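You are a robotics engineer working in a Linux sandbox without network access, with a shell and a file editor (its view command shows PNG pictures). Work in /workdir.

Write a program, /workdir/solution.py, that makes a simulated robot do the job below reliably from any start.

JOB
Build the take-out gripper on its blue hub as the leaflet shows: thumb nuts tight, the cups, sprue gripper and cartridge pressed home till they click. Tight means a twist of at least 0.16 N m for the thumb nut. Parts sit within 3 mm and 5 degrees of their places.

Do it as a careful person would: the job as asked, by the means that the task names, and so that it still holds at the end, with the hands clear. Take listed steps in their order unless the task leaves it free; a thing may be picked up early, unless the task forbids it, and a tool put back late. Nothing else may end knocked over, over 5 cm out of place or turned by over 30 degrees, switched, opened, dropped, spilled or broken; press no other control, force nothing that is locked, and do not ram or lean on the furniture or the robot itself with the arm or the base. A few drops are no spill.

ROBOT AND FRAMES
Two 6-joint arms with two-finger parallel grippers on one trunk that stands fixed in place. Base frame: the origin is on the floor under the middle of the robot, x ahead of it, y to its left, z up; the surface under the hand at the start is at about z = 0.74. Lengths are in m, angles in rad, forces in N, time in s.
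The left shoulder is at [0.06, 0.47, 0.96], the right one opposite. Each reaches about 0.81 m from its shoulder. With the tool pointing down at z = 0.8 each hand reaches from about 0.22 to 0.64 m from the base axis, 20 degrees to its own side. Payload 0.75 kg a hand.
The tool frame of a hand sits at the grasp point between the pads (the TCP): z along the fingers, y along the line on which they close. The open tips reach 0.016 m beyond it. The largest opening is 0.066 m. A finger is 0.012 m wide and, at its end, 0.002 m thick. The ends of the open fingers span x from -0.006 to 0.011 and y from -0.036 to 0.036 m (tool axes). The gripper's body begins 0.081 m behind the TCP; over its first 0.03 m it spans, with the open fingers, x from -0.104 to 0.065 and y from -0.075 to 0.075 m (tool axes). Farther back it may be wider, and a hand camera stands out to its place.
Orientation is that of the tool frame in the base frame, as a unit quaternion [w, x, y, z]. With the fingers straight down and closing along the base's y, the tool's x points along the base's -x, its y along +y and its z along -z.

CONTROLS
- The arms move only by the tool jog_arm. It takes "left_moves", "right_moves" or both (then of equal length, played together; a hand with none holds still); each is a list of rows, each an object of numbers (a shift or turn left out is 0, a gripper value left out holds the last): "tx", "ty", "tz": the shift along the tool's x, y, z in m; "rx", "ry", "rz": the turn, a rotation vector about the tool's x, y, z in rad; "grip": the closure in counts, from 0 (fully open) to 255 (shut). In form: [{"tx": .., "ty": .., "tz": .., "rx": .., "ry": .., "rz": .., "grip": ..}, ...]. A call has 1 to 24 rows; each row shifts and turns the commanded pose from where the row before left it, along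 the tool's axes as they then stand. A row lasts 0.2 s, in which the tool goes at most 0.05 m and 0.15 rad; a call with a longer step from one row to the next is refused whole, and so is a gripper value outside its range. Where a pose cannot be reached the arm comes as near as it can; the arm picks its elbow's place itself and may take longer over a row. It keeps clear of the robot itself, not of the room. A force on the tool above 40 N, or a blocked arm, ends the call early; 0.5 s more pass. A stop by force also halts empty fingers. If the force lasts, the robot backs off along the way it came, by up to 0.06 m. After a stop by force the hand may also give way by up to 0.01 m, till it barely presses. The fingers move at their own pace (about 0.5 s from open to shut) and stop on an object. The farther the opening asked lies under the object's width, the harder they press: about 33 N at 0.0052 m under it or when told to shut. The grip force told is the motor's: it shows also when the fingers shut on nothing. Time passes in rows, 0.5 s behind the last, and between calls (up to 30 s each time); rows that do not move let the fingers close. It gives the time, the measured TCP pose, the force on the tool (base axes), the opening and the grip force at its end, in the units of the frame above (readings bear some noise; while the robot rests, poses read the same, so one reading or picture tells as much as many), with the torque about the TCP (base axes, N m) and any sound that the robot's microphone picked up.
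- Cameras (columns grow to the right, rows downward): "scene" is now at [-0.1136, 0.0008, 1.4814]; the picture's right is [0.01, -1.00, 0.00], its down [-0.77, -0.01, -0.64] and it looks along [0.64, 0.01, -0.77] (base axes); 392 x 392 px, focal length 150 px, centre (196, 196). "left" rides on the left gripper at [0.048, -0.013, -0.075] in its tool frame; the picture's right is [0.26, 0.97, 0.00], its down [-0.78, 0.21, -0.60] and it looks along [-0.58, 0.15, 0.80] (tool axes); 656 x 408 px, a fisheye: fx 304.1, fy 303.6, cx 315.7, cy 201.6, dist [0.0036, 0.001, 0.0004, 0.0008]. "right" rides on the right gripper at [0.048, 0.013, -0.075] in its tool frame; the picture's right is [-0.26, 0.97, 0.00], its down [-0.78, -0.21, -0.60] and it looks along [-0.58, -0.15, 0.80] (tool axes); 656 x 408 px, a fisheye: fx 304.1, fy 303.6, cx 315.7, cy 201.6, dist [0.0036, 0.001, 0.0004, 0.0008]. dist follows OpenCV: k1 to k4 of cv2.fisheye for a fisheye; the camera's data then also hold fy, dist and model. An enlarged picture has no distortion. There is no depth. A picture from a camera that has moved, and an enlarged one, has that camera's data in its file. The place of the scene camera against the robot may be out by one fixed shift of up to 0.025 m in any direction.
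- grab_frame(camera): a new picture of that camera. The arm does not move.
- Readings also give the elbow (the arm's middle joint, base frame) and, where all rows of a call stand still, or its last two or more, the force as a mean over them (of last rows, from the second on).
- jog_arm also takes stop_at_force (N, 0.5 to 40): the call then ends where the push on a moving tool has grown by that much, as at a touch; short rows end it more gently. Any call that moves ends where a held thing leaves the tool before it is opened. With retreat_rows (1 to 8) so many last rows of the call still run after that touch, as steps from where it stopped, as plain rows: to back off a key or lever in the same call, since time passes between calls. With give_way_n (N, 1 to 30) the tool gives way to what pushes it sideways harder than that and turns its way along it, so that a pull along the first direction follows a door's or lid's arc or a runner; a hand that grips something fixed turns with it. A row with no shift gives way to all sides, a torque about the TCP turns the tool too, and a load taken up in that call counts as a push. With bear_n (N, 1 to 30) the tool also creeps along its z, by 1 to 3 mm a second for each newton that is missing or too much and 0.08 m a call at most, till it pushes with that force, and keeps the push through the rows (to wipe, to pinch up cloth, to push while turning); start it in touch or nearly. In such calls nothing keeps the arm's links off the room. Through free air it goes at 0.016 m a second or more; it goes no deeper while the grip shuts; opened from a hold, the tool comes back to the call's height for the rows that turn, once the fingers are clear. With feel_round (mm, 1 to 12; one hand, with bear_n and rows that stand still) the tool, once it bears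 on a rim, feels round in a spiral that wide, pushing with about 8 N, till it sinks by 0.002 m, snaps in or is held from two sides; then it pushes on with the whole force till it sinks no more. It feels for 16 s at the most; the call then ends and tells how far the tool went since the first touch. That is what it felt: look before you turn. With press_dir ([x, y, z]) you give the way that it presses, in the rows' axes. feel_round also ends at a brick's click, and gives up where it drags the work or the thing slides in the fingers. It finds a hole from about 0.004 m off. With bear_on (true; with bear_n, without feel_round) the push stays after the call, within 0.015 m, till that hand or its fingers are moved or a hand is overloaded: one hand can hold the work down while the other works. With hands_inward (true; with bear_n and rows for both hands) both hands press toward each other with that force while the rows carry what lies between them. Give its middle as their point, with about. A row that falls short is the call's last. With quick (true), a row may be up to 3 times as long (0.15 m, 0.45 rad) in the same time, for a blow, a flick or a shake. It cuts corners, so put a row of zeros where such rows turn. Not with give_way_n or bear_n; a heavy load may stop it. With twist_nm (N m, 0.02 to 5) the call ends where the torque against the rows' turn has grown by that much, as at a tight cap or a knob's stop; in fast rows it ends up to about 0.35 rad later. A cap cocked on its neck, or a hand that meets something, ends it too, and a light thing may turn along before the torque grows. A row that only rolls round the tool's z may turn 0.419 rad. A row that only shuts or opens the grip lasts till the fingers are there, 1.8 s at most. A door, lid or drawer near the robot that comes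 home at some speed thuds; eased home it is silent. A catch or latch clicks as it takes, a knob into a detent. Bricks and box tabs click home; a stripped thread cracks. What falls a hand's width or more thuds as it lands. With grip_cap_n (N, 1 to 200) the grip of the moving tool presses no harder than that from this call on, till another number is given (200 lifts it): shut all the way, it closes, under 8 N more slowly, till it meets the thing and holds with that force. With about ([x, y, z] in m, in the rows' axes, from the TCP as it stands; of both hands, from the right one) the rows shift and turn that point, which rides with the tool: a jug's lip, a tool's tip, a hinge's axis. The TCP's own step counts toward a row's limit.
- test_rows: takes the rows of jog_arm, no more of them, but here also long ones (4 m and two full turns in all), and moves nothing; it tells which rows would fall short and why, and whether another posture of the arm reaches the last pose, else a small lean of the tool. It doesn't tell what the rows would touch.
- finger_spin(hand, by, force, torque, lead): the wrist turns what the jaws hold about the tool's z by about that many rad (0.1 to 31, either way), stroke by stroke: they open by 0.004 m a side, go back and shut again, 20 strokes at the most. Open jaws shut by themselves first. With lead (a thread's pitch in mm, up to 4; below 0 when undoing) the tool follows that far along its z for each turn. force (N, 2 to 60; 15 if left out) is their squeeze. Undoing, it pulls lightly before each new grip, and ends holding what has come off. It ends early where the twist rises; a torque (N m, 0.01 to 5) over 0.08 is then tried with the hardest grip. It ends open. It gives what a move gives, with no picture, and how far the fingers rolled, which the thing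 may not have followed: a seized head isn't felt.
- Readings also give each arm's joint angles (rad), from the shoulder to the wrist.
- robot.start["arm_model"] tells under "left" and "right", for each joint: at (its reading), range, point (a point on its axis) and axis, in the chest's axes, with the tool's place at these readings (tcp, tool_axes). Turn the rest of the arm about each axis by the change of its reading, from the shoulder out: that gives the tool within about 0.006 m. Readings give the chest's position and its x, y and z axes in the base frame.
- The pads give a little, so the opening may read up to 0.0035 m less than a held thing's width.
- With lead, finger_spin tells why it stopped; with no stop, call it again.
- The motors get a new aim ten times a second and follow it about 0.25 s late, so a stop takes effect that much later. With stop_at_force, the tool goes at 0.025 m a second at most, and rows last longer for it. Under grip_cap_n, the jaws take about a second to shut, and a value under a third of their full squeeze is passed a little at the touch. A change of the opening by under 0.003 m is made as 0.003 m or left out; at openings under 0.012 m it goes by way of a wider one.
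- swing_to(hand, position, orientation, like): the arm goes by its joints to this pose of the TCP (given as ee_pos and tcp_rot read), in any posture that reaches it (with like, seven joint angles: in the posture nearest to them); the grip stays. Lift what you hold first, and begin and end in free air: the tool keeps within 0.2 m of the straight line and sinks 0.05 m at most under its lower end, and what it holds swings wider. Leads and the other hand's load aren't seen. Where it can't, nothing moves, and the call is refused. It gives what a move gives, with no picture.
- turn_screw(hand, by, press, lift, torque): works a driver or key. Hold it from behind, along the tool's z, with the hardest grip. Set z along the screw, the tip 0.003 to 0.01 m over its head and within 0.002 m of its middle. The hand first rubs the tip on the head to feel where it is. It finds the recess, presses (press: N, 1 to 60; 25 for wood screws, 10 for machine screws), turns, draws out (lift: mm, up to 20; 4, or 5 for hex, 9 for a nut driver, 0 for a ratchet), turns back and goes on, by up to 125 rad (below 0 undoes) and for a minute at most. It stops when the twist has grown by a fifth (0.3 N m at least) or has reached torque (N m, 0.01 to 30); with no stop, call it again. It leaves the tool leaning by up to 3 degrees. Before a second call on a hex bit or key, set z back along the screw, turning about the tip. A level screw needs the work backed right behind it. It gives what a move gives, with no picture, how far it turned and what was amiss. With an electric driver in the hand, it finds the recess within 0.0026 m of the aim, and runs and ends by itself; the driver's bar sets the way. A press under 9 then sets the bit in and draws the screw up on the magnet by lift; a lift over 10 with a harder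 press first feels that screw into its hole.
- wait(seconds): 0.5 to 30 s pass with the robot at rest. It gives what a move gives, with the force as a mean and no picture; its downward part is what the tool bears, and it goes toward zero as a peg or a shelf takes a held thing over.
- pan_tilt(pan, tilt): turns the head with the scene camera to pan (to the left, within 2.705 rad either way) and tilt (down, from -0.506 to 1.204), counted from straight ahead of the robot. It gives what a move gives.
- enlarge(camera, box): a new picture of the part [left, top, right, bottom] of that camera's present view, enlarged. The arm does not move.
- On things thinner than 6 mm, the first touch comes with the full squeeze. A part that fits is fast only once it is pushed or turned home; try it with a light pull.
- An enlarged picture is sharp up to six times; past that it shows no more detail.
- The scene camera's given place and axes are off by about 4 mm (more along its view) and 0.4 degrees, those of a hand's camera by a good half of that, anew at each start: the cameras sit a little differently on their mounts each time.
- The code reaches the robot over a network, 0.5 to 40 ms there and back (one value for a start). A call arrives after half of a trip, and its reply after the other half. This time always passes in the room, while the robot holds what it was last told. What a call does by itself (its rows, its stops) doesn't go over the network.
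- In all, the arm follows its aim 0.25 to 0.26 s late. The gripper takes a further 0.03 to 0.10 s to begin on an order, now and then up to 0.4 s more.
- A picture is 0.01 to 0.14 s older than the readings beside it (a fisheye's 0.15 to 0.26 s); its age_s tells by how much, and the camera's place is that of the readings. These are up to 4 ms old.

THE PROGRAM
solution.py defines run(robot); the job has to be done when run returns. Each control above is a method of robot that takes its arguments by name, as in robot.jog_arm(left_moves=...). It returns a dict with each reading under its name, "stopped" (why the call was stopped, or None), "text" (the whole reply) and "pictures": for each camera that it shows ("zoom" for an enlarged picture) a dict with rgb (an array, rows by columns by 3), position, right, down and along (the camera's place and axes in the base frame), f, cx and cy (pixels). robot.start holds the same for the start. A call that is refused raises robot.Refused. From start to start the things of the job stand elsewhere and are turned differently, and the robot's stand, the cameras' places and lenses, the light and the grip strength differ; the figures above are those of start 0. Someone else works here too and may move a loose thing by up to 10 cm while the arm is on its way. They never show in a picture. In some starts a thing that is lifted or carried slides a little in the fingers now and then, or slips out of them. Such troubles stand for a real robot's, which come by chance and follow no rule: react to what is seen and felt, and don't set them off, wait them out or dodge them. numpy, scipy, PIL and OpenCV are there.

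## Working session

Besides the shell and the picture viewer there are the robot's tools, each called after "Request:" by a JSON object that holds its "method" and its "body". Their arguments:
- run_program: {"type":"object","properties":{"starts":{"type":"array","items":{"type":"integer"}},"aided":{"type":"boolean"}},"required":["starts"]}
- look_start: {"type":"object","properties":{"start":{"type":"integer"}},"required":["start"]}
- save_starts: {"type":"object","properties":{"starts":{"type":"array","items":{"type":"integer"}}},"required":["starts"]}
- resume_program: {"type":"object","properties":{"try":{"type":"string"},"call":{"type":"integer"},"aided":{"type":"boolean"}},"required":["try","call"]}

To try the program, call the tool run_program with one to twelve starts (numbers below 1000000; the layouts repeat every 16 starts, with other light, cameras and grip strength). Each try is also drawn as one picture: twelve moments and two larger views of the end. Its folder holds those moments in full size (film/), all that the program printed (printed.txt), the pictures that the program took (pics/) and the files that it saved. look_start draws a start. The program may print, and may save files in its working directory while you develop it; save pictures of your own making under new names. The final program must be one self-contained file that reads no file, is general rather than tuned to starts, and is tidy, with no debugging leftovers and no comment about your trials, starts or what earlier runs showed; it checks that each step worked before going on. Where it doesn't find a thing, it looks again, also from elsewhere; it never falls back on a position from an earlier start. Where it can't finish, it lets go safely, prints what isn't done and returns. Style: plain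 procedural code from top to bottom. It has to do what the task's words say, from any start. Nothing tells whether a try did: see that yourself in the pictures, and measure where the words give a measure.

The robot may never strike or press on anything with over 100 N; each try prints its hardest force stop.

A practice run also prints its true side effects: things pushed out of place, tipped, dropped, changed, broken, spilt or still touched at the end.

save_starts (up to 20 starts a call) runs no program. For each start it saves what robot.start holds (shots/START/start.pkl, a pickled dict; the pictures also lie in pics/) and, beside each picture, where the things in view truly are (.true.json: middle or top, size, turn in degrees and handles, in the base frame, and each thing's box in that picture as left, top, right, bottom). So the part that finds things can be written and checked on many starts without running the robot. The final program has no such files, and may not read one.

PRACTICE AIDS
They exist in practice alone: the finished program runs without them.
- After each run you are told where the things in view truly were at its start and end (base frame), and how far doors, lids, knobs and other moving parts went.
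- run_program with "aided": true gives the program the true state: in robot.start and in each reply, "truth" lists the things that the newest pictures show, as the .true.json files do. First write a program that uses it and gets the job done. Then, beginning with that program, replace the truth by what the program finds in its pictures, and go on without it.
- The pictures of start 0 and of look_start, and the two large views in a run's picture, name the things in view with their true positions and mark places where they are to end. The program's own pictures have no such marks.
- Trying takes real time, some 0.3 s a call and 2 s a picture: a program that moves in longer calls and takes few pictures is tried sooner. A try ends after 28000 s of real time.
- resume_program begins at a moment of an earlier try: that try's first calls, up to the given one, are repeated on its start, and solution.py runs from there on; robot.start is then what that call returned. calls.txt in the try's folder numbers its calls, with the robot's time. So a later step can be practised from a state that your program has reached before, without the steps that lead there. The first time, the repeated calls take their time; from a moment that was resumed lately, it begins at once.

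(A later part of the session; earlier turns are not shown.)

```bash
cd /workdir && cat src/45_scene* src/50_handling*
```

```text
# ---------------------------------------------------------------- searching the bench

BENCH = np.array([(x, y, TABLE) for x in (0.21, 0.84) for y in (-0.47, 0.40)])    # where the hands can work, base frame
TILE = 65


def bench_picture(robot):
    """One sharp picture of the bench from the head, pieced together from enlarged ones."""
    whole = robot.grab_frame(camera="scene")["pictures"]["scene"]
    pixels = project(make_view(whole, camera_pose(whole)), BENCH)
    low, high = pixels.min(0).astype(int), pixels.max(0).astype(int)
    zoom = whole["rgb"].shape[1] / TILE
    centre = (np.array([whole["cx"], whole["cy"]]) - low) * zoom
    size = tuple(int(v) for v in (high - low) * zoom)
    rgb = np.zeros(size[::-1] + (3,), np.uint8)
    lefts, tops = (np.linspace(a - 1, b + 1 - TILE, (b - a) // (TILE - 2) + 1).astype(int).tolist() for a, b in zip(low, high))
    for left in lefts:
        for top in tops:
            tile = robot.enlarge(camera="scene", box=[left, top, left + TILE, top + TILE])["pictures"]["zoom"]
            shift = np.c_[np.eye(2), centre - [tile["cx"], tile["cy"]]]
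            cv2.warpAffine(np.asarray(tile["rgb"], np.uint8), shift, size, rgb, borderMode=cv2.BORDER_TRANSPARENT)
    return dict(whole, rgb=rgb, f=tile["f"], cx=centre[0], cy=centre[1])


def nearest_paint(colours):
    return np.argmin([np.sum(((colours - paint) / COLOUR_SPREAD) ** 2, -1) for paint in COLOURS[:WOOD + 1]], axis=0)


def paints_near(view):
    """For each pixel, one bit for each of the plain colours that shows at it or next to it."""
    if "paints" not in view:
        paint = nearest_paint(view["colours"])
        groove = cv2.morphologyEx(view["colours"][..., 2], cv2.MORPH_BLACKHAT, np.ones((9, 9))) > 0.25
        paint[groove & (paint == ALU)] = BLACK                    # a rail's slot is only grey where the light falls in
        bits = sum(cv2.dilate((paint == k).astype(np.uint16), np.ones((3, 3))) << k for k in range(WOOD + 1))
        view["paints"] = np.pad(bits, 1)
    return view["paints"]


def agreement(view, edges, shifts):
    """For each shift of the edge points: the share of them that have the right colours on both sides."""
    paints = paints_near(view)
    pixels = project(view, edges["points"] + shifts[:, None])
    bit, right = 1 << nearest_paint(COLOURS), True
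    for side, own, other in ((-2.5, edges["first"], edges["second"]), (2.5, edges["second"], edges["first"])):
        at = np.clip(pixels + side * edges["normals"] + 1.5, 0, np.array(paints.shape[::-1]) - 1).astype(int)
        allowed = np.where(np.isin(own, (GROUND, ALU)), ~bit[other], bit[own])     # bare metal mirrors anything
        right = right & (paints[at[..., 1], at[..., 0]] & allowed > 0)
    return right.mean(1)


def in_sight(view, shape, T, others):
    edges, unhidden = (visible_edges(view, [(shape, T)], around, 3) for around in (others, []))
    return len(edges["points"]) >= max(10, 0.35 * len(unhidden["points"]))


def likeness(view, shape, T, others):
    """How much of what should show of the shape at that pose does show; nothing if most of it is hidden."""
    if not in_sight(view, shape, T, others):
        return 0.0
    return agreement(view, visible_edges(view, [(shape, T)], others, 3), np.zeros((1, 3)))[0]


def candidates(view, shape, rests, places, count):
    """The poses, out of the rests shifted to the places, at which the shape fits the view best."""
    middle, rated = places.mean(0), []
    for rest in rests:
        holder = [(PARTS_BLOCK, shifted(rest, middle - UP * 0.018))] if rest[2, 3] > 0.015 and rest[2, 2] > 0.9 else []
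        edges = visible_edges(view, [(shape, shifted(rest, middle))], holder, 3)
        shifts = places - middle
        for size, keep in ((10, 1500), (120, 60)) if len(edges["points"]) else ():
            pick = np.linspace(0, len(edges["points"]) - 1, size).astype(int)
            scores = agreement(view, {key: value[pick] for key, value in edges.items()}, shifts)
            best = np.argsort(-scores)[:keep]
            shifts = shifts[best]
        rated += [(score, shifted(rest, middle + shift)) for score, shift in zip(scores[best], shifts) if score > 0.35]
    chosen = []
    for _, T in sorted(rated, key=lambda pair: -pair[0]):
        if len(chosen) < count and all(norm(T[:3, 3] - other[:3, 3]) > 0.012 for other in chosen):
            chosen.append(T)
    return chosen


def grid(corners, step):
    low, high = corners.min(0), corners.max(0)
    return np.array([(x, y, low[2]) for x in np.arange(low[0], high[0], step) for y in np.arange(low[1], high[1], step)])


def all_round(rest, step, span=360, first=0):
    return [upright((0, 0, 0), yaw) @ rest for yaw in np.arange(first, first + span, step) * DEG]


def any_way_round(name, rest, step):
    """A part's rest in all its different turns on the table; a long part needs finer steps."""
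    return [rest] if name in ROUND and abs(rest[2, 2]) > 0.95 else all_round(rest, step / 3 if name == "cup rail" else step)


# ---------------------------------------------------------------- things, and ways between them

OVER_ALL = 0.09          # fingertips this high pass over any loose thing
MARGIN = 0.012


def make_thing(name, T, sight=UP):
    return {"name": name, "shape": SHAPES[name], "pose": T, "sight": sight,
            "entered": name == "hub", "fitted": name == "hub"}


def standing(things, *but):
    return [(thing["shape"], thing["pose"]) for thing in things if not any(thing is other for other in but)]


def loose(things, name):
    return [thing for thing in things if thing["name"] == name and not thing["fitted"]]


def has_fallen(thing):
    return lean_of(thing["pose"]) > 18 * DEG


def top_under(point, things):
    """The height of the thing, or the table, that is next under the point."""
    start = point + UP * 0.015
    return max(start[2] - trace(start, -UP[None], standing(things))[0][0], 0.0)


def tips_of(tool):
    return (tool @ PINCH)[:3, 3]


def held_pose(arm):
    return tool_pose(arm) @ arm["held"]["grip"]


def forget(things, *gone):
    things[:] = [thing for thing in things if not any(thing is other for other in gone)]


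def room(arm, T, things, enough):
    """How far the hand and its load, at the pose T, stay from the table and the things."""
    points, held = hand_points(arm["width"]), arm["held"]
    if held is not None:
        points = np.r_[points, apply(held["grip"], POINTS[held["name"]])]
    points = apply(T, points)
    return min(points[:, 2].min(), clearance(points, standing(things, held), enough))


def lift_for(arm, T, things):
    """How much higher than T the hand passes well clear of the things; a load goes no higher than that takes."""
    lift = max(0.0, OVER_ALL - tips_of(T)[2]) if arm["held"] is None else 0.0
    while lift < 0.25 and room(arm, within_reach(arm, shifted(T, UP * lift)), things, MARGIN) < MARGIN:
        lift += 0.006
    return lift


def raised(arm, T, things):
    return within_reach(arm, shifted(T, UP * lift_for(arm, T, things)))


def way_out(arm, T, things):
    """The nearest pose, level with T, from which nothing is in the way straight up."""
    now = room(arm, T, things, MARGIN)
    shifts = [far * spin(UP * angle)[:, 0] for far in np.arange(0.006, 0.07, 0.006) for angle in np.arange(12) * 30 * DEG]
    for shift, needed in [(np.zeros(3), 1 * MM)] + [(shift, 5 * MM) for shift in shifts]:
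        upward = (shifted(T, shift + UP * rise) for rise in np.arange(0.008, 0.07, 0.008))
        outward = (shifted(T, shift * share) for share in (0.25, 0.5, 0.75, 1))
        if all(room(arm, step, things, MARGIN) > min(needed, now - MM) for step in itertools.chain(upward, outward)):
            return shifted(T, shift)
    return T


def gripping(arm):
    """Whether the jaws still bear on what they took; rubber may have folded up between them."""
    held = arm["held"]
    return held is not None and arm["squeeze"] > 5 and 0.45 * held["width"] < arm["width"] < held["width"] + 2.5 * MM


def go(arm, *stops, **options):
    """A move that nothing should stop. Where the load only stirred in the fingers, it goes on."""
    for _ in range(3):
        stopped = move(arm, *stops, **options)
        if not stopped:
            return
        if "left the tool" not in stopped or not gripping(arm):
            break
        stops = stops[int(np.argmin([norm((stop - tool_pose(arm))[:3, 3]) for stop in stops])):]
    raise Trouble("the %s hand was stopped: %s" % (arm["hand"], stopped))


def travel(arm, goal, things):
    """Go out, up, across, down and in to the goal, clear of the things."""
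    end = joints_for(arm, goal)
    if end is None:
        raise Trouble("the %s hand cannot reach where it has to go" % arm["hand"])
    leave, arrive = way_out(arm, tool_pose(arm), things), way_out(arm, goal, things)
    if norm(leave - tool_pose(arm)) + norm(arrive - goal) > 0: log("  way out", (leave - tool_pose(arm))[:3, 3] * 1000, (arrive - goal)[:3, 3] * 1000)  # DBG
    first, last = tips_of(leave), tips_of(arrive)
    count = int(max(norm(last - first) / 0.015, np.abs(end - arm["q"]).max() / 0.1)) + 2
    line = [pose(place, tool_pose(arm, q)[:3, :3]) @ inv(PINCH)
            for place, q in zip(np.linspace(first, last, count), np.linspace(arm["q"], end, count))]
    heights = [T[2, 3] + lift_for(arm, T, things) for T in line]
    heights = np.array([max(heights[max(k - 1, 0):k + 2]) for k in range(count)])
    heights = np.minimum(np.maximum.accumulate(heights), np.maximum.accumulate(heights[::-1])[::-1])
    up = [shifted(leave, UP * lift) for lift in np.arange(0, heights[0] - leave[2, 3], 0.015)]
    down = [shifted(arrive, UP * lift) for lift in np.arange(0, heights[-1] - arrive[2, 3], 0.015)][::-1]
    across = [shifted(T, UP * (height - T[2, 3])) for T, height in zip(line, heights)]
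    go(arm, *[within_reach(arm, T) for T in up + across + down], goal, speed=0.15)


def beside(arm, x, y, z):
    """The hand pointing down at a place given in the base frame, y counted toward the arm's own side."""
    return arm["base"] @ hand_pose([x, y if arm["hand"] == "left" else -y, z], 0, 0)


def park(arm, things):
    home = beside(arm, *PARKING)
    if norm(tips_of(tool_pose(arm)) - tips_of(home)) > 0.04:
        travel(arm, home, things)


def refit(view, shape, T, others, reach, rise, lean=0.0):
    """A resting thing's pose, shifted and turned to fit the view, and the share of its edges that were found.

    rise and lean tell by about how much it may be higher or lower, and tipped."""
    foot = pose(T[:3, 3])
    pieces = [(shape, inv(foot) @ T)]
    spread = [4 * MM, 4 * MM, rise, lean + 0.3 * DEG, lean + 0.3 * DEG, 4 * DEG]
    foot, share, _ = fit(view, pieces, foot, spread, others, reach)
    foot, share, _ = fit(view, pieces, foot, spread, others)
    return (foot if lean else upright(foot[:3, 3], yaw_of(foot))) @ pieces[0][1], share


def other_poses(thing, things):
    """Other ways in which the part may lie or lean, on the line of sight along which it was found."""
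    name, middle, sight = thing["name"], corners(standing([thing])).mean(0), thing["sight"]
    ground = UP * top_under(middle, [other for other in things if other is not thing])
    poses = [shifted(T, ground) for rest in RESTS[name] + LEANS[name] for T in any_way_round(name, rest, 20)]
    shifts = [middle - corners([(thing["shape"], T)]).mean(0) for T in poses]
    return [shifted(T, shift - sight * shift[2] / sight[2]) for T, shift in zip(poses, shifts)]


def locate(arm, thing, things):
    """Correct a resting part's pose from a picture of the hand's camera, unless something hides it."""
    view = look(arm, corners(standing([thing])))
    shape, others = thing["shape"], standing(things, thing) + fingers(arm, tool_pose(arm))
    if not in_sight(view, shape, thing["pose"], others):
        return
    slack = (2 * MM, 5 * DEG) if has_fallen(thing) else (1 * MM, 0.0)
    T, share = refit(view, shape, thing["pose"], others, 8 * MM, *slack)
    if share < 0.6:
        fits = [refit(view, shape, guess, others, 12 * MM, 4 * MM, 8 * DEG) for guess in other_poses(thing, things)]
        fits = [refit(view, shape, guess, others, 0, 4 * MM, 8 * DEG) for guess, found in fits if found > 0.2]
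        T, share = max([(T, share)] + [found for found in fits if found[1] > 0.65], key=lambda found: found[1])
    debug(view, [(shape, T)], others, "locate %s %.2f %s" % (thing["name"], share, mmdeg(inv(thing["pose"]) @ T)))  # DBG
    if share < 0.5:
        forget(things, thing)
        raise Trouble("the %s is not where it was" % thing["name"])
    thing["pose"] = T


def held_shape(arm):
    """The held thing's shape, about the fingertips; a cup that has folded up is as narrow as the jaws."""
    held = arm["held"]
    place = inv(PINCH) @ held["grip"]
    if held["name"] != "suction cup" or arm["width"] > held["width"] - 6 * MM:
        return held["shape"], place
    across = np.eye(3) - np.outer(place[1, :3], place[1, :3]) * (1 - (arm["width"] + 2.3 * MM) / held["width"])
    return [solid(piece["stuff"], piece["corners"] @ across / MM) for piece in held["shape"]], place


def measure_grip(arm, things):
    """Correct the held thing's pose in the hand, if the camera makes it out."""
    held, tool = arm["held"], tool_pose(arm)
    others = standing(things, held) + fingers(arm, tool)
    view = look(arm, corners([(held["shape"], held_pose(arm))]), 15)
    pinch, pieces = tool @ PINCH, [held_shape(arm)]
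    spread = np.array([2 * MM, 0.7 * MM, 2 * MM, 1.5 * DEG, 4 * DEG, 1.5 * DEG])
    T, share, _ = fit(view, pieces, pinch, spread, others, 5 * MM)
    T, share, _ = fit(view, pieces, T, spread, others)
    log("     free", "%.2f" % share, mmdeg(inv(pinch) @ T))  # DBG
    if held["name"] in ("thumb nut", "suction cup") and norm(pose_step(inv(pinch) @ T)[3:]) < 3 * DEG:
        spread[3:] *= 0.001                                       # so slight a turn of so small a thing can't be told
        T, share, _ = fit(view, pieces, pose(T[:3, 3], pinch[:3, :3]), spread, others)
    debug(view, [(pieces[0][0], T @ pieces[0][1])], others, "grip %s %.2f %s" % (held["name"], share, mmdeg(inv(pinch) @ T)))  # DBG
    if share > 0.5:
        held["grip"] = inv(tool) @ T @ pieces[0][1]
```

```bash
cd /workdir && cat src/52_survey* src/55_plan*
```

```text
# ---------------------------------------------------------------- finding the things

# For each thing: how many there are, and the ways in which it is laid out for the job.
KINDS = {"leaflet": (1, all_round(np.eye(4), 2, 40, -20)),
         "peg board": (1, all_round(np.eye(4), 4, 90)),
         "parts block": (1, all_round(np.eye(4), 4, 180, -90)),
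         "cup rail": (2, all_round(np.eye(4), 4, 180, -90)),
         "thumb nut": (2, [np.eye(4)]),
         "suction cup": (4, [pose(UP * 0.010)]),
         "sprue gripper": (1, all_round(pose(UP * 0.018), 10, 180, -90)),
         "vacuum cartridge": (1, [pose(UP * 0.018)])}
PARKING = (0.28, 0.40, 1.0)
LOOKOUTS = [("left", (0.30, 0.10, 1.0)), ("right", (0.30, 0.15, 1.0)), ("left", (0.45, 0.20, 0.98)), ("right", (0.45, 0.25, 0.98))]
# Where each hand looks at the hub from: the fingertips' place, heading and tilt.
HUB_LOOKS = {"left": [((-0.07, 0.08, 0.15), -45, 10), ((-0.14, 0.04, 0.15), -25, 25),
                      ((0.0, 0.10, 0.16), -85, 35), ((-0.14, 0.10, 0.13), -35, 30)],
             "right": [((-0.05, -0.05, 0.16), 45, 10), ((-0.12, -0.01, 0.14), 0, 10), ((-0.042, 0, 0.13), 90, 5),
                       ((0.042, 0, 0.13), 90, 30), ((0.042, 0, 0.125), 40, 24), ((0.06, 0.03, 0.135), 30, 35),
                       ((0.0, 0, 0.13), 0, 20), ((-0.04, -0.04, 0.14), 45, 5)]}


def bench_view(head, arms, things, lookout):
    """A view of the bench, from the head or from a hand at a lookout, and what of the hands is in its way."""
    for arm in arms.values():
        park(arm, things)
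    if lookout is None:
        picture = bench_picture(head["robot"])
        hands = [piece for arm in arms.values() for piece in fingers(arm, tool_pose(arm)) + [(PALM, tool_pose(arm))]]
        return make_view(picture, head["base"] @ camera_pose(picture), colour_cast(picture)), hands
    arm = arms[lookout[0]]
    set_jaws(arm, OPEN)
    travel(arm, within_reach(arm, beside(arm, *lookout[1])), things)
    return look(arm, tips_of(tool_pose(arm))[None], 500), fingers(arm, tool_pose(arm))


def bench_places(head):
    return grid(apply(head["base"], BENCH) * [1, 1, 0], 3 * MM)


def find_hub(head, arms):
    """Make the hub's frame the world's."""
    for lookout in [None, None] + LOOKOUTS:
        view, hands = bench_view(head, arms, [], lookout)
        for guess in candidates(view, HUB, all_round(np.eye(4), 3, 90, -45), bench_places(head), 2):
            spread = [0.01, 0.01, 0.012, 0.4 * DEG, 0.4 * DEG, 3 * DEG]
            hub, share, _ = fit(view, [(HUB, np.eye(4))], guess, spread, hands, 6 * MM)
            debug(view, [(HUB, hub)], hands, "find hub %.2f %s" % (share, mmdeg(hub)))  # DBG
            if share > 0.7:
                head["base"] = inv(hub) @ head["base"]
                for arm in arms.values():
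                    arm["base"] = inv(upright(hub[:3, 3] * [1, 1, 0], yaw_of(hub))) @ arm["base"]
                return make_thing("hub", np.eye(4))
    raise Trouble("the hub was not found")


def supported(view, shape, T, things):
    """The poses along the line of sight, from T on the table on, at which the shape would lie on something."""
    middle = corners([(shape, T)]).mean(0)
    sight = view["T"][:3, 3] - middle
    shifts = [sight / sight[2] * height for height in (0, 0.010, 0.018, 0.066, 0.086)]
    return [shifted(T, shift) for shift in shifts if abs(top_under(middle + shift, things) - shift[2]) < 0.005] or [T]


def is_apart(shape, T, things):
    return clearance(apply(T, [solid["middle"] for solid in shape if solid["low"][2] >= 0]), standing(things)) > 0


def match(view, shape, guess, others, may_lean):
    """How well, from 0 to 1, the shape fits a view from afar near the guess, and its pose there."""
    T, share = refit(view, shape, guess, others, 4 * MM, 0.01 * MM, 8 * DEG * may_lean)
    sight = view["T"][:3, 3] - T[:3, 3]
    T = shifted(T, sight / sight[2] * (corners([(shape, guess)])[:, 2].min() - corners([(shape, T)])[:, 2].min()))
    return (share + likeness(view, shape, T, others)) / 2, T


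def rate(view, shape, guesses, things, hands, may_lean):
    """The matches for those of the guesses that stand apart from the things."""
    others = standing(things) + hands
    rated = [match(view, shape, T, others, may_lean) for T in guesses if likeness(view, shape, T, others) > 0.35]
    return [(score, T) for score, T in rated if is_apart(shape, T, things)]


def spot(view, places, things, hands, wanted):
    """Add to the things those that are missing from them and show in the view; a wanted part may have fallen."""
    for name, (count, rests) in KINDS.items():
        shape, missing = SHAPES[name], count - sum(thing["name"] == name for thing in things)
        guesses = candidates(view, shape, rests, places, 6 + 3 * missing) if missing else []
        rated = rate(view, shape, guesses, things, hands, False)
        for rest in RESTS[name] + LEANS[name] if name == wanted and sum(score > 0.88 for score, _ in rated) < missing else []:
            guesses = candidates(view, shape, any_way_round(name, rest, 12), places, 4 + count)
            guesses = [T for guess in guesses for T in supported(view, shape, guess, things)]
            rated += [(score - 0.04, T) for score, T in rate(view, shape, guesses, things, hands, lean_of(rest) > 0)]
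        for score, T in sorted(rated, key=lambda pair: -pair[0]):
            if missing and score > (0.66 if name == wanted else 0.75) and is_apart(shape, T, things):
                log("  found", name, "%.2f" % score, mmdeg(T))  # DBG
                things.append(make_thing(name, T, view["T"][:3, 3] - T[:3, 3]))
                missing -= 1


def survey(head, arms, things, wanted, first=0):
    """Bring the things up to date, and look from elsewhere too till a loose part of the wanted name is among them."""
    lookouts = [None] + LOOKOUTS
    for number in range(first, first + len(lookouts)):
        lookout = lookouts[number % len(lookouts)]
        view, hands = bench_view(head, arms, things, lookout)
        for thing in [thing for thing in things if lookout is None and not thing["entered"]]:
            score, thing["pose"] = match(view, thing["shape"], thing["pose"], standing(things, thing) + hands, has_fallen(thing))
            if score < (0.7 if has_fallen(thing) else 0.8):
                log("  lost", thing["name"], "%.2f" % score, mmdeg(thing["pose"]))  # DBG
                forget(things, thing)
        spot(view, bench_places(head), things, hands, wanted)
        debug(view, standing(things), hands, "survey %d" % len(things))  # DBG
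        if loose(things, wanted):
            return
    raise Trouble("no loose %s was found" % wanted)


def get_ready(head, arms, things):
    """Find the hub and the parts, and let each hand learn where it truly is."""
    for arm in arms.values():
        swing(arm, joints_for(arm, beside(arm, *PARKING), arm["q"]))
    head["robot"].pan_tilt(pan=0.0, tilt=0.85)
    things.append(find_hub(head, arms))
    survey(head, arms, things, "cup rail")
    for hand, arm in arms.items():
        set_jaws(arm, OPEN)
        for x, y in ((0.28, 0.30), (0.32, 0.22), (0.26, 0.14), (0.36, 0.30)):
            travel(arm, beside(arm, x, y, TABLE + 0.2), things)
            if calibrate_camera(arm):
                break
        else:
            raise Trouble("the %s camera does not make out its fingers" % hand)
        for place, heading, tilt in HUB_LOOKS[hand]:
            go(arm, within_reach(arm, hand_pose(place, heading * DEG, tilt * DEG)), speed=0.2)
            sight_hub(arm, standing(things, things[0]))
        log(hand, "map", arm["map"] * 1000)  # DBG
        if len(arm["sightings"]) < len(HUB_LOOKS[hand]) / 2:
            raise Trouble("the %s camera does not make out the hub" % hand)
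        park(arm, things)


# ---------------------------------------------------------------- choosing how to hold a part

def holds(point, width, tilts, headings=(0,), deeper=0):
    """Poses of the tool on a part with a point of it between the fingertips, and its width there; in mm and degrees."""
    return [(hand_pose(np.array(point) * MM, heading * DEG, tilt * DEG) @ pose(UP * deeper * MM), width * MM)
            for tilt in tilts for heading in headings]


def either_way(least, most):
    return [side * tilt for tilt in range(least, most + 1, 6) for side in (1, -1)]


STEEP = range(0, 56, 3)
HOLDS = {"cup rail": holds((0, 0, 12.5), 20, STEEP, [90]),
         "thumb nut": holds((0, 0, 9.5), 23.6, STEEP),
         "suction cup": holds((0, 0, 17), 30, STEEP),
         "sprue gripper": holds((0, 0, 46), 20, STEEP),
         "vacuum cartridge": holds((0, 0, 32), 16, STEEP)}
# A rail can also be shifted by a stem, or by its bar while it lies on its side.
RAIL_HOLDS = holds((0, STEM / MM, 50), 15, STEEP, range(-180, 180, 10)) + [
    (inv(RESTS["cup rail"][1]) @ hold, width) for hold, width in holds((10, 0, 11), 20, either_way(0, 54), [90, -90])]
RIGHTING_HOLDS = {"cup rail": holds((0, STEM / MM, 53.4), 15, either_way(36, 108), deeper=3),
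                  "thumb nut": holds((0, 0, 10), 23.6, either_way(18, 150), deeper=3),
                  "suction cup": holds((0, 0, 24), 30, either_way(30, 108), deeper=4)
                  + holds((0, 0, 5), 16, either_way(96, 150), deeper=3),
                  "sprue gripper": holds((0, 0, 24), 31.5, either_way(36, 108), deeper=2)
                  + holds((0, 0, 24), 18.7, either_way(36, 108), [90], deeper=2),
                  "vacuum cartridge": holds((0, 0, 26), 16, either_way(36, 108), deeper=3)}
# Where a part may be set down, from midway between the shoulders; both hands reach the first twelve.
SPOTS = ([(x, y, 0) for x in (0.25, 0.29, 0.33, 0.21) for y in (-0.05, 0, 0.04)]
         + [(x, y, 0) for y in (0.09, 0.15, 0.21) for x in (0.22, 0.26, 0.30)])
TAKE_GAP = 0.012
LEAVE_GAP = 0.006
HOVER = 0.025
ROOMY = 8 * MM
POOR = -6 * MM


def slant_cost(T):
    """What the hand's slant counts against a pose; it has to point down, with the jaws about level."""
    return 4 * MM * (np.pi - lean_of(T)) if T[2, 2] < -0.49 and abs(T[2, 1]) < 0.45 else 1.0


def merit(arm, T, width, obstacles, rise):
    """How good a pose is to work in: its clearance, less something for slant and twist. -1 if it is out of reach."""
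    to_wrist = T[:3, 3] + UP * rise - WRIST * T[:3, 2] - shoulder(arm)
    aside = abs(wrap(heading_of(T) - np.arctan2(to_wrist[1], to_wrist[0])))
    q = joints_for(arm, T) if norm(to_wrist) < REACH and aside < 95 * DEG and slant_cost(T) < 1 else None
    if q is None or q[4] < 0.4 or play(arm, q) < 0.08:
        return -1.0
    points = apply(T, hand_points(width))
    clear = min(points[:, 2].min() + 4 * MM, clearance(np.r_[points, points + UP * rise], obstacles, ROOMY))
    return clear - slant_cost(T) - (abs(q[3]) + 0.5 * aside + 10 * max(0, 0.6 - q[4])) * MM


def best_pose(arm, poses, hold, width, obstacles, rise):
    merits = [merit(arm, T @ hold, width, obstacles, rise) for T in poses]
    return max(merits + [-1.0]), poses[int(np.argmax(merits))] if poses else None


def together(first, second):
    return 0.7 * min(first, second) + 0.3 * max(first, second) if min(first, second) > POOR else -1.0


def plan_carry(arm, thing, starts, goals, ways, things, rise=HOVER):
    """The best of the ways to hold the thing at one of the starts, and at one of the goals or rise above it."""
    obstacles, best = standing(things, thing), {"merit": -1.0}
    for hold, width in ways if starts and goals else []:
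        at_best = ROOMY - min(slant_cost(T @ hold) for T in starts)
        if together(at_best, ROOMY - min(slant_cost(T @ hold) for T in goals)) <= best["merit"]:
            continue
        leaving, goal = best_pose(arm, goals, hold, width + LEAVE_GAP, obstacles, rise)
        if together(at_best, leaving) <= best["merit"]:
            continue
        taking, start = best_pose(arm, starts, hold, width + TAKE_GAP, obstacles, HOVER)
        if together(taking, leaving) > best["merit"]:
            best = {"merit": together(taking, leaving), "arm": arm, "thing": thing, "start": start, "goal": goal,
                    "hold": hold, "width": width}
    return best


def turned(name, T):
    """The poses that are as good as T for a part of that name; a round one that lies has its y level in them."""
    if name in ROUND and abs(T[2, 2]) > 0.95:
        return [T @ upright((0, 0, 0), turn * DEG) for turn in range(0, 360, 10)]
    first = np.arctan2(T[2, 1], T[2, 0]) if name in ROUND else 0.0
    return [T @ upright((0, 0, 0), first + turn) for turn in (0, np.pi)]


def nearest_rest(name, T):
    T = turned(name, T)[0]
    return min(RESTS[name], key=lambda rest: norm(np.abs(rest[2, :2]) - np.abs(T[2, :2])) + abs(rest[2, 2] - T[2, 2]))


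def free_spots(arms, thing, rest, things):
    """Poses of the thing, resting like that, on bare table; the first few free places for each of its turns."""
    middle = (shoulder(arms["left"]) + shoulder(arms["right"])) / 2 * [1, 1, 0]
    points, others, spots = POINTS[thing["name"]], standing(things, thing), []
    for turn in all_round(rest, 20):
        poses = (shifted(turn, middle + place) for place in SPOTS)
        spots += itertools.islice((T for T in poses if clearance(apply(T, points), others, 0.02) >= 0.02), 6)
    return spots


def carries(arms, hands, thing, goals, ways, rise, things):
    """The carries, each with its worth, that bring the thing to one of the goals or to a spot on the way there."""
    name, starts = thing["name"], turned(thing["name"], thing["pose"])
    rest, fallen = nearest_rest(name, thing["pose"]), has_fallen(thing)
    direct = max((plan_carry(arms[hand], thing, starts, goals, ways, things, rise) for hand in hands),
                 key=lambda plan: plan["merit"])
    enough = direct["merit"] + (3 if name in ("cup rail", "thumb nut") and not fallen else 9) * MM
    options = [(enough, dict(direct, to_seat=not fallen))]
    spots = free_spots(arms, thing, rest, things) if enough < ROOMY else []
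    sectors = 6 if fallen else 1                                  # a fallen part can't be righted in every turn
    for hand, sector in itertools.product(hands, range(sectors)):
        some = [T for T in spots if int(yaw_of(T @ inv(rest)) * sectors / 2 / np.pi % sectors) == sector]
        second = plan_carry(arms[hand], thing, some, goals, ways, things, rise)
        for arm in arms.values() if second["merit"] > enough else []:
            more = (HOLDS[name] if fallen else []) + (RAIL_HOLDS if name == "cup rail" else [])
            first = plan_carry(arm, thing, starts, turned(name, second["start"]), ways + more, things)
            options.append((together(first["merit"], second["merit"]), dict(first, to_seat=False)))
    return options


def plan_part(arms, things, parts, seat):
    """The next carry for one of the parts: to the seat, onto its feet, or to a better spot of the table."""
    options = []
    for thing in parts:
        name = thing["name"]
        if has_fallen(thing):
            better = RESTS[name][1 if nearest_rest(name, thing["pose"])[2, 2] < -0.5 else 0]
            goals = free_spots(arms, thing, better, things)
            options += carries(arms, ["right", "left"], thing, goals, RIGHTING_HOLDS[name], HOVER, things)
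        else:
            options += carries(arms, ["right"], thing, turned(name, seat), HOLDS[name], ENTRY[name][0] * MM + 0.010, things)
    plan = max(options, key=lambda option: option[0])[1]
    log("plan", name, [(round(float(v) * 1000, 1), p["to_seat"]) for v, p in options if v > -0.5], sh(plan))  # DBG
    if plan["merit"] < POOR:
        forget(things, *parts)
        raise Trouble("there is no way to take a %s" % name)
    return plan


def plan_strokes(arm, place, width, obstacles):
    """The tilt and the two headings between which the hand can turn a nut at that place the farthest."""
    best, headings = (-1.0, 0.0, 0.0, 0.0), np.arange(-50, 136, 5) * DEG
    for tilt in np.arange(0, 31, 1.5) * DEG:
        merits = np.array([merit(arm, hand_pose(place, heading, tilt), width, obstacles, 0) for heading in headings])
        for first in range(len(headings)):
            for last in range(first + 3, min(first + 19, len(headings))):
                value = (last - first) * 0.25 * MM + min(merits[first:last + 1].min() + 4 * MM * tilt, 3 * MM) * 1.5
                best = max(best, (value - 4 * MM * tilt, tilt, headings[last], headings[first]))
    return best[1:]
```

```bash
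cd /workdir && cat src/58_job* dev/rec.py dev/x4.py dev/sum.sh
```

```text
# ---------------------------------------------------------------- taking and putting down

def inspect(plan, things):
    """Look at the part from above and from close by; tells whether it still can be taken as planned."""
    arm, thing, hold, opening = plan["arm"], plan["thing"], plan["hold"], plan["width"] + TAKE_GAP
    thing["pose"] = plan["start"]
    set_jaws(arm, opening)
    planned = thing["pose"] @ hold
    back = np.clip((OVER_ALL - tips_of(planned)[2]) / -planned[2, 2], HOVER, 0.13)
    above = raised(arm, planned @ pose([0, 0, -back]), things)
    for _ in range(2):
        travel(arm, above, things)
        locate(arm, thing, things)
        T = thing["pose"] @ hold
        moved = np.linalg.norm(apply(T, FINGER_POINTS[1]) - apply(planned, FINGER_POINTS[1]), axis=1).max()
        if moved > 4 * MM and merit(arm, T, opening, standing(things, thing), 0) < POOR:
            return False
        above = within_reach(arm, shifted(T, UP * HOVER))
    return True


def take(arms, things, parts, seat):
    """Plan a carry for one of the parts, grip that part and lift it."""
    for _ in range(3):
        plan = plan_part(arms, things, parts, seat)
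        arm, thing, hold = plan["arm"], plan["thing"], plan["hold"]
        park(arms["left" if arm["hand"] == "right" else "right"], things)
        if inspect(plan, things):
            break
    else:
        raise Trouble("it is not clear how the %s lies" % thing["name"])
    T = thing["pose"] @ hold
    go(arm, shifted(T, UP * 0.015), T, speed=0.05)
    settle(arm, T, 1.2 * MM)
    set_jaws(arm, 0)
    log("closed", arm["width"], arm["squeeze"], (tool_pose(arm) - T)[:3, 3] * 1000, arm["force"])  # DBG
    thing["grip"] = inv(tool_pose(arm)) @ thing["pose"]
    thing["grip"][1, 3] -= apply(thing["grip"], tips_of(hold))[1]
    thing["entered"], thing["width"], arm["held"] = False, plan["width"], thing
    if not gripping(arm):
        raise Trouble("the fingers missed the %s" % thing["name"])
    lift = 0.02 if corners(standing([thing]))[:, 2].min() > 0.005 else 0.012
    go(arm, within_reach(arm, shifted(tool_pose(arm), UP * lift)), speed=0.04)
    log("lifted", arm["width"], arm["squeeze"], arm["force"])  # DBG
    check_grip(arm, things)
    return plan


def check_grip(arm, things):
    if not gripping(arm):
        raise Trouble("the %s has left the fingers" % arm["held"]["name"])
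    measure_grip(arm, things)


def withdraw(arm):
    """Stop pushing, open the fingers a little and rise."""
    swing(arm, arm["q"])
    set_jaws(arm, max(arm["width"], arm["held"]["width"] - 2 * MM if gripping(arm) else 0) + LEAVE_GAP + 2 * MM)
    arm["held"] = None
    above = within_reach(arm, shifted(tool_pose(arm), UP * HOVER))
    if move(arm, above, speed=0.06):
        go(arm, above, speed=0.06)


def put_down(arm, goal, things):
    thing = arm["held"]
    travel(arm, within_reach(arm, shifted(goal @ inv(thing["grip"]), UP * 0.015)), things)
    check_grip(arm, things)
    T = goal @ inv(thing["grip"])
    go(arm, shifted(T, UP * 0.008), shifted(T, UP * -0.003), speed=0.03, free=False)
    log("down", mmdeg(inv(goal) @ held_pose(arm)), arm["force"])  # DBG
    thing["pose"] = shifted(goal, (held_pose(arm) - goal)[:3, 3] * [1, 1, 0])
    withdraw(arm)


def set_aside(arms, arm, things):
    """Put what the hand holds down on a free spot of the table."""
    thing = arm["held"]
    spots = free_spots(arms, thing, nearest_rest(thing["name"], held_pose(arm)), things)
    spots = [T for spot in spots for T in turned(thing["name"], spot)[::9 if thing["name"] in ROUND else 1]]
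    value, goal = best_pose(arm, spots, inv(thing["grip"]), thing["width"] + LEAVE_GAP, standing(things, thing), HOVER)
    if value < POOR:
        raise Trouble("there is no free spot for the %s" % thing["name"])
    put_down(arm, goal, things)


def free_hands(arms, things):
    """After a trouble: set down what a hand still holds, and take the hands out of the way."""
    for arm in arms.values():
        for _ in range(2):
            try:
                if gripping(arm) and not arm["held"]["entered"]:
                    set_aside(arms, arm, things)
            except (Trouble, arm["robot"].Refused) as trouble:
                print("While setting it down: %s." % trouble)
        if arm["held"] is not None or arm["squeeze"] > 5:
            withdraw(arm)
        park(arm, things)


# ---------------------------------------------------------------- seating the parts

FIRM = 33                # N; more than any of the push fits takes
TIGHT = 0.2              # N m
HOME = 2.5 * MM          # a part that shows no higher than this over its place is down in it
NUT_WIDTH = 0.0236
# For entering a seat, in mm: how far above it a part begins to enter, how far its end lies under its origin, how deep
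# it has to go to be surely in, how far off the middle it still slides in, and the x and y of the first try.
ENTRY = {"cup rail": (31.7, 0, 3, 1, 0, 0), "thumb nut": (11.7, 0, 3, 1, 0, 0), "suction cup": (6.8, 0, 3, 1, 0, 0),
         "sprue gripper": (11.5, 11.5, 2.2, 0.5, 0.1, -0.4), "vacuum cartridge": (12, 12, 3, 0.7, 0.6, -0.6)}
# For pressing with the fingertips, in mm: their opening, and the height of the part's top.
TOPS = {"suction cup": (22, 25), "sprue gripper": (13, 56), "vacuum cartridge": (0, 38)}


def lean_on(arm, T, force):
    """Aim at T, pushing down with about that force on what is in the way."""
    q = reaching(arm, T, arm["q"])
    sinking = np.linalg.solve(forward(arm, q)[1], [0, 0, -1, 0, 0, 0])
    if send(arm, [q - lag(arm, q, np.sign(sinking) * (np.abs(sinking) > 0.4), -UP * force)], rests=2):
        raise Trouble("the %s hand could not push on" % arm["hand"])


def height_over(arm, goal):
    return held_pose(arm)[2, 3] - goal[2, 3]


def enter(plan, things):
    """Lower the held part till it has entered its seat; returns how far off the goal it found that.

    Where the part lands on the rim, the mouth is less likely to be; each try goes to the likeliest spot left."""
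    arm, thing, goal = plan["arm"], plan["thing"], plan["goal"]
    entry, tenon, inside, capture, x, y = np.array(ENTRY[thing["name"]]) * MM
    mouth = goal[:3, 3] + UP * (entry - tenon)
    spots = np.array([(i, j, 0) for i in range(-15, 16) for j in range(-15, 16)]) * 0.2 * MM
    catches = np.exp(-(np.linalg.norm(spots[:, None] - spots, axis=2) / capture) ** 4)
    odds = 1 / (1 + np.sum((spots - [x, y, 0]) ** 2, 1) / MM ** 2) ** 3
    travel(arm, within_reach(arm, shifted(goal @ inv(thing["grip"]), UP * (entry + 0.012))), things)
    check_grip(arm, things)
    for _ in range(20):
        spot = spots[np.argmax(catches @ odds)]
        glide(arm, reaching(arm, shifted(goal, spot + UP * (entry + 0.008)) @ inv(thing["grip"]), arm["q"]))
        check_grip(arm, things)
        end, depth = apply(thing["grip"], -UP * tenon), -1.0
        log("  hover", (apply(tool_pose(arm), end) - mouth) * 1000, mmdeg(inv(goal) @ held_pose(arm))[3:])  # DBG
        for beyond in (-4, 1, 4, 7, 10):
            sink(arm, end, mouth + spot, beyond * MM, depth < -1.5 * MM and beyond < 2)
            landed = apply(tool_pose(arm), end) - mouth
            stalled, depth = beyond > 2 and -landed[2] < min(depth + 0.3 * MM, inside / 2), -landed[2]
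            log("     sunk", landed * 1000, arm["force"])  # DBG
            if depth > inside or (stalled and depth > -1.5 * MM):
                break
        log("  tried", thing["name"], spot * 1000, "landed", landed * 1000, depth > inside)  # DBG
        if depth > inside and norm(landed[:2]) < 4 * MM and gripping(arm):
            return landed * [1, 1, 0]
        odds *= 1 - 0.7 * np.exp(-(np.linalg.norm(spots - landed * [1, 1, 0], axis=1) / capture) ** 4)
        sink(arm, end, mouth, -6 * MM, False)
    raise Trouble("the %s would not enter its seat" % thing["name"])


def lower_rail(arm, goal):
    """Slide the rail down its stud till it lies between the hub's ribs."""
    home = goal @ inv(arm["held"]["grip"])
    go(arm, shifted(home, UP * 0.008), speed=0.02, free=False)
    go(arm, shifted(home, UP * -0.003), speed=0.02, free=False)
    for turn in (0, 2, -2, 4, -4, 0):
        log("  rail", mmdeg(inv(goal) @ held_pose(arm)), arm["force"])  # DBG
        if height_over(arm, goal) < 1.5 * MM:
            return
        lean_on(arm, goal @ upright(UP * -0.002, turn * DEG) @ inv(arm["held"]["grip"]), 10)


def press(arm, home, forces):
    """Push straight down, harder and harder, till there is a click; home is the tool's pose with the part seated."""
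    for force in forces:
        if "snap" in arm["heard"] or arm["force"][2] > FIRM or tool_pose(arm)[2, 3] < home[2, 3] - 4 * MM:
            break
        lean_on(arm, home, force)
        log("     press", force, (tool_pose(arm) - home)[:3, 3] * 1000, arm["force"], arm["width"])  # DBG


def press_from_above(arm, part, things):
    """Press a part that stands in its seat home with the fingertips."""
    width, height = TOPS[part["name"]]
    seats = turned(part["name"], part["pose"])
    plan = plan_carry(arm, part, seats, seats, holds((0, 0, height + 2), width - LEAVE_GAP / MM, STEEP), things)
    if plan["merit"] < POOR:
        raise Trouble("there is no way to press the %s" % part["name"])
    home = shifted(plan["goal"] @ plan["hold"], UP * -3 * MM)
    set_jaws(arm, width * MM)
    travel(arm, within_reach(arm, shifted(home, UP * HOVER)), things)
    go(arm, shifted(home, UP * 0.015), home, speed=0.015, free=False)
    press(arm, home, range(8, 61, 4))
    go(arm, within_reach(arm, shifted(home, UP * HOVER)), speed=0.05)
    if "snap" not in arm["heard"]:
        raise Trouble("the %s did not click" % part["name"])


def height_in_seat(arm, part, things):
    """How far over its seat the hand's camera, from one side or another, sees the part."""
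    seat = part["pose"]
    for heading in np.array([30, 0, 60]) * DEG:
        travel(arm, raised(arm, hand_pose([*seat[:2, 3], 0.17], heading, 20 * DEG), things), things)
        view = look(arm, corners([(part["shape"], seat)]))
        others, fits = standing(things, part) + fingers(arm, tool_pose(arm)), []
        for rise in (0, 0.006, 0.012, 0.018):
            fits.append(refit(view, part["shape"], shifted(seat, UP * rise), others, 5 * MM, 3 * MM))
        T, share = max(fits, key=lambda found: found[1])
        debug(view, [(part["shape"], T)], others, "seat %s %.2f %s" % (part["name"], share, mmdeg(inv(seat) @ T)))  # DBG
        if share > 0.5 and norm((T - seat)[:2, 3]) < 3 * MM and abs(wrap(yaw_of(T) - yaw_of(seat))) < 4 * DEG:
            return T[2, 3] - seat[2, 3]
    forget(things, part)
    raise Trouble("the %s does not show in its seat" % part["name"])


def arc(arm, centre, first, last, tilt, rise=0.0, pace=7 * DEG, **options):
    """Turn the hand about the upright line through centre, rising by so much half way."""
    shares = np.linspace(0, 1, min(int(abs(last - first) / pace), 20) + 2)[1:]
    stops = [hand_pose(centre + UP * rise * np.sin(np.pi * s), first + s * (last - first), tilt) for s in shares]
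    return move(arm, *stops, speed=0.1, **options)


def tighten(arm, nut, things):
    """Run the nut down, stroke by stroke, till it stops several strokes in a row, each a harder one."""
    centre = nut["pose"][:3, 3] + UP * 0.011
    tilt, first, last = plan_strokes(arm, centre, NUT_WIDTH, standing(things, nut))
    log("strokes", tilt / DEG, first / DEG, last / DEG)  # DBG
    set_jaws(arm, NUT_WIDTH + LEAVE_GAP)
    start = hand_pose(centre, first, tilt)
    travel(arm, within_reach(arm, shifted(start, UP * 0.02)), things)
    go(arm, start, speed=0.05)
    stops, turns = 0, 0.0
    while turns < 10:
        settle(arm, start, 2.5 * MM)
        set_jaws(arm, 0)
        if arm["width"] < NUT_WIDTH - 5 * MM:
            raise Trouble("the fingers missed the thumb nut on its stud")
        stopped = arc(arm, centre - UP * MM, first, last, tilt, pace=(3 if stops else 7) * DEG,
                      free=False, rests=0, twist_nm=TIGHT + 0.04 * min(stops, 2))
        log("  stroke", stops, tips_of(tool_pose(arm)) * 1000, "h %.1f" % (heading_of(tool_pose(arm)) / DEG), arm["force"], arm["torque"], arm["width"], arm["squeeze"], "%.2f" % turns)  # DBG
        stops = stops + 1 if "torque" in str(stopped) or arm["torque"][2] > TIGHT + 0.05 else 0
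        turns += max(first - heading_of(tool_pose(arm)), 10 * DEG) / (2 * np.pi)
        set_jaws(arm, NUT_WIDTH + LEAVE_GAP)
        arc(arm, centre, heading_of(tool_pose(arm)), first, tilt, 0.007 if tilt > 5 * DEG else 0, rests=0)
        if stops >= np.interp(turns, (5, 6, 7, 8), (5, 4, 3, 1)):             # the thread is about six turns long
            go(arm, within_reach(arm, shifted(start, UP * HOVER)), speed=0.06)
            return
    raise Trouble("the thumb nut did not come tight")


def seat_part(plan, things):
    """Bring the held part into its seat, press it home if it is a push fit, and let go."""
    arm, part, goal = plan["arm"], plan["thing"], plan["goal"]
    part["pose"], arm["heard"] = goal, ""
    home = shifted(goal, enter(plan, things)) @ inv(part["grip"])
    if part["name"] in TOPS:
        press(arm, home, range(8, 21, 4))
        if "snap" not in arm["heard"] and height_over(arm, goal) > 3.2 * MM:
            raise Trouble("the %s does not go down in its seat" % part["name"])
    part["entered"] = True
    if part["name"] in TOPS:
        press(arm, home, range(24, 61, 4))
    elif part["name"] == "cup rail":
        lower_rail(arm, goal)
    withdraw(arm)


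def make_fast(arms, part, seat, things):
    """See that the part stands in its seat, tighten or press it if that is still to do, and see that it is home."""
    arm, name = arms["right"], part["name"]
    part["pose"], part["entered"] = min(turned(name, seat), key=lambda T: norm(T - part["pose"])), True
    height = height_in_seat(arm, part, things)
    if height > (HOME if name == "cup rail" else (ENTRY[name][0] - ENTRY[name][2]) * MM):
        part["pose"] = shifted(part["pose"], UP * height)
        take(arms, things, [part], seat)
        raise Trouble("the %s was stuck over its seat" % name)
    if name == "thumb nut" or (name in TOPS and "snap" not in arm["heard"]):
        (press_from_above if name in TOPS else tighten)(arm, part, things)
        height = height_in_seat(arm, part, things)
    if height > HOME:
        raise Trouble("the %s is not right down in its seat" % name)
    part["fitted"] = True


def fit_part(head, arms, things, name, seat):
    """Bring a part of that name to its seat and make it fast there, starting afresh after any trouble."""
    arms["right"]["heard"], troubles = "", 0
    for _ in range(16):
        try:
            survey(head, arms, things, name, max(troubles - 1, 0))
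            for part in loose(things, name):
                if norm((part["pose"] - seat)[:2, 3]) < 4 * MM and not has_fallen(part):
                    return make_fast(arms, part, seat, things)
            plan = take(arms, things, loose(things, name), seat)
            if plan["to_seat"]:
                seat_part(plan, things)
                return make_fast(arms, plan["thing"], seat, things)
            put_down(plan["arm"], plan["goal"], things)
            troubles = 0
        except (Trouble, head["robot"].Refused) as trouble:
            print("Trying again: %s." % trouble)
            troubles += 1
            free_hands(arms, things)
    raise Trouble("the %s could not be fitted" % name)


# The leaflet's steps in their order, with each part's place on the hub.
STEPS = ([("cup rail", (x, 0, 0.066)) for x in (0.042, -0.042)]
         + [("thumb nut", (x, 0, 0.086)) for x in (0.042, -0.042)]
         + [("suction cup", (x, y, 0.1225)) for x in (0.042, -0.042) for y in (STEM, -STEM)]
         + [("sprue gripper", (0, 0, 0.066)), ("vacuum cartridge", (0.0909, 0, 0.066))])


def run(robot):
    arms = {hand: make_arm(robot, hand) for hand in ("left", "right")}
    head, things, steps = {"robot": robot, "base": pose(UP * -TABLE)}, [], list(STEPS)
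    try:
        get_ready(head, arms, things)
        while steps:
            checkpoint(len(STEPS) - len(steps), head, arms, things)  # DBG
            name, place = steps[0]
            fit_part(head, arms, things, name, pose(place))
            steps.pop(0)
    except (Trouble, robot.Refused) as trouble:
        print("Stopped: %s. Not done: %s." % (trouble, ", ".join(name for name, _ in steps)))
    try:
        free_hands(arms, things)
    except (Trouble, robot.Refused) as trouble:
        print("The hands are not clear: %s." % trouble)
    if not steps:
        print("The take-out gripper is built.")

import pickle,time,traceback
np.set_printoptions(precision=2,suppress=True,linewidth=170)
LOG=[]; NOTES=[]; T0=time.time(); LAST={}
class Rec:
    def __init__(s,robot): s._r=robot; s.start=robot.start; s.Refused=robot.Refused
    def __getattr__(s,n):
        def f(**k):
            try: r=getattr(s._r,n)(**k)
            except s.Refused as e: log('   REFUSED',n,e); raise
            LOG.append((n,k,{a:(b if a!='pictures' else {c:{x:y for x,y in p.items() if x!='rgb'} for c,p in b.items()}) for a,b in r.items()}))
            if r['stopped']: log('   [%d] %s stopped: %s'%(len(LOG),n,r['stopped']))
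            if r.get('heard'): log('   [%d] heard %s'%(len(LOG),r['heard']))
            return r
        return f
_look=look
def look(arm,*a,**k):
    v=_look(arm,*a,**k); LOG[-1][2]['pictures']['zoom'].update(T=v['T'],mount=arm['mount'].copy(),width=arm['width'],call=len(LOG),cast=arm['cast'],held=arm['held'] and (arm['held']['name'],held_pose(arm))); return v
def dump(): pickle.dump(LOG,open('log.pkl','wb'))
def mmdeg(T): return np.round(pose_step(T)*[1000,1000,1000,57.3,57.3,57.3],2)
def debug(view,things,others,text):
    log('  [%d] %s'%(len(LOG),text))
    im=(255*(view['rgb']/255)**0.7).astype(np.uint8)
    e=visible_edges(view,list(things),list(others),4)
    if len(e['pixels']):
        o,c=find_edges(view,e,3)
        for p,a,b in zip(e['pixels'],o,c):
            cv2.circle(im,tuple(int(v) for v in np.round(p*8)),8,(0,255,0) if abs(a)<1.5 and b>0.15 else (255,0,255),-1,cv2.LINE_AA,3)
    cv2.putText(im,'%d '%len(LOG)+text[:32],(4,22),0,0.8,(255,255,0),2)
    cv2.imwrite('d%04d_%s.jpg'%(len(LOG),text.split()[0]),im[...,::-1])
    if text.startswith('survey'): pickle.dump({k:(x.astype(np.uint8) if k=='rgb' else x) for k,x in view.items() if k not in('colours','paints')},open('v%04d.pkl'%len(LOG),'wb'))
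import builtins
def log(*a):
    with open('dbg.txt','a') as f: builtins.print(*a,file=f)
def print(*a): log('SAY [%d]'%len(LOG),*a); builtins.print('[%d]'%len(LOG),*a)
def checkpoint(k,head,A,things):
    st=({k:v for k,v in head.items() if k!='robot'},{h:{k:v for k,v in a.items() if k not in('robot',)} for h,a in A.items()},things)
    pickle.dump(st,open('ck_%s.pkl'%k,'wb')); log('CHECKPOINT',k,len(LOG),LOG and LOG[-1][2].get('clock'),'real %.0f cpu %.0f'%(time.time()-T0,time.process_time())); dump()
def tilt_(T): return (180-lean_of(T)/DEG)*np.sign(-T[2,0]+1e-9)
def sh(p): 
    if p['merit']<-0.5: return 'none'
    a,b=p['start']@p['hold'],p['goal']@p['hold']
    return '%s m%.1f y%.0f t%.0f>%.0f h%.0f>%.0f start %s goal %s'%(p['arm']['hand'],p['merit']*1000,tips_of(p['hold'])[1]*1000,tilt_(a),tilt_(b),heading_of(a)/DEG,heading_of(b)/DEG,p['start'][:2,3],p['goal'][:3,3])
_run=run
def run(robot):
    try: _run(Rec(robot)); log('END',len(LOG),'real %.0f cpu %.0f'%(time.time()-T0,time.process_time()))
    except Exception as e: log(traceback.format_exc()); builtins.print('CRASH',repr(e))
    finally: dump()

# experiment: let parts fall on purpose, to practise the recovery
import os
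RNG=np.random.default_rng(); DROPS={}; ARMED=[False]
_send,_travel,_fit_part=send,travel,fit_part
def travel(arm,goal,things):
    h=arm['held']; ARMED[0]=h is not None and DROPS.get(h['name'],0)>0 and RNG.random()<0.75
    try: _travel(arm,goal,things)
    finally: ARMED[0]=False
def send(arm,aims,rests=1,**o):
    if not ARMED[0] or len(aims)<5: return _send(arm,aims,rests,**o)
    ARMED[0]=False; DROPS[arm['held']['name']]-=1; k=RNG.integers(2,len(aims)); _send(arm,aims[:k],0)
    wild=RNG.random()<0.6
    if wild:
        T=shifted(tool_pose(arm),UP*0.02); v=np.r_[RNG.normal(size=2),0]; T=T@PINCH@pose(axes=spin(v/norm(v)*RNG.uniform(0.2,0.55)))@inv(PINCH)
        q=joints_for(arm,within_reach(arm,T),arm['q'])
        if q is not None and room(arm,within_reach(arm,T),THINGS[0],0.01)>0.008: _send(arm,[q],1)
    log('DROP',len(LOG),arm['held']['name'],arm['hand'],'wild' if wild else '',mmdeg(held_pose(arm)))
    set_jaws(arm,0.055); set_jaws(arm,0); swing(arm,arm['q'])
    return 'the held thing left the tool'
THINGS=[None]
def fit_part(head,arms,things,name,seat):
    THINGS[0]=things
    try: _fit_part(head,arms,things,name,seat)
    except Trouble as t: print('GAVE UP',t); free_hands(arms,things); return
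def tighten(arm,nut,things): pass
_make_fast=make_fast
def make_fast(arms,part,seat,things):
    if part['name']=='thumb nut': part['fitted']=part['entered']=True; part['pose']=shifted(seat,UP*0.006)
    else: _make_fast(arms,part,seat,things)
_survey=survey; FAILS=[0]
def survey(head,arms,things,wanted,first=0):
    if first>5: FAILS[0]+=1; raise KeyboardInterrupt
    _survey(head,arms,things,wanted,first)
    tr=[e[2]['truth'] for e in LOG if e[2].get('truth')]
    if tr: log('  TRUTH',[(np.round((np.array(t.get('centre',t.get('top',[0,0,0])))-[0.515,-0.065,0.74])*1000).tolist(),t.get('yaw'),t.get('tilt')) for t in tr[-1] if t['name']==wanted])
_fp2=fit_part
def fit_part(head,arms,things,name,seat):
    try: _fp2(head,arms,things,name,seat)
    except KeyboardInterrupt: print('GAVE UP',name)
if RNG.random()<0.6: STEPS=[STEPS[0],STEPS[2]]; DROPS.update({'cup rail':3,'thumb nut':3})
else: STEPS=[STEPS[0],STEPS[4],STEPS[8],STEPS[9]]; DROPS.update({'suction cup':2,'sprue gripper':2,'vacuum cartridge':2})
#!/bin/bash
# compact story of a run
sed -n '/CHECKPOINT 0/,$p' /workdir/runs/$1/dbg.txt | grep -E "DROP|TRUTH|found|lost|^plan|locate|SAY|closed|^down|grip |seat |REFUSED|CHECKP|way out" | sed -e 's/^plan \([a-z ]*\) \[.*)\] /plan \1 /' -e 's/  */ /g' -e 's/Trying again: //' -e 's/\.\([0-9]\)[0-9]\([] ]\)/.\1\2/g' | awk -v a=${2:-0} '{print}' | cut -c1-150
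```

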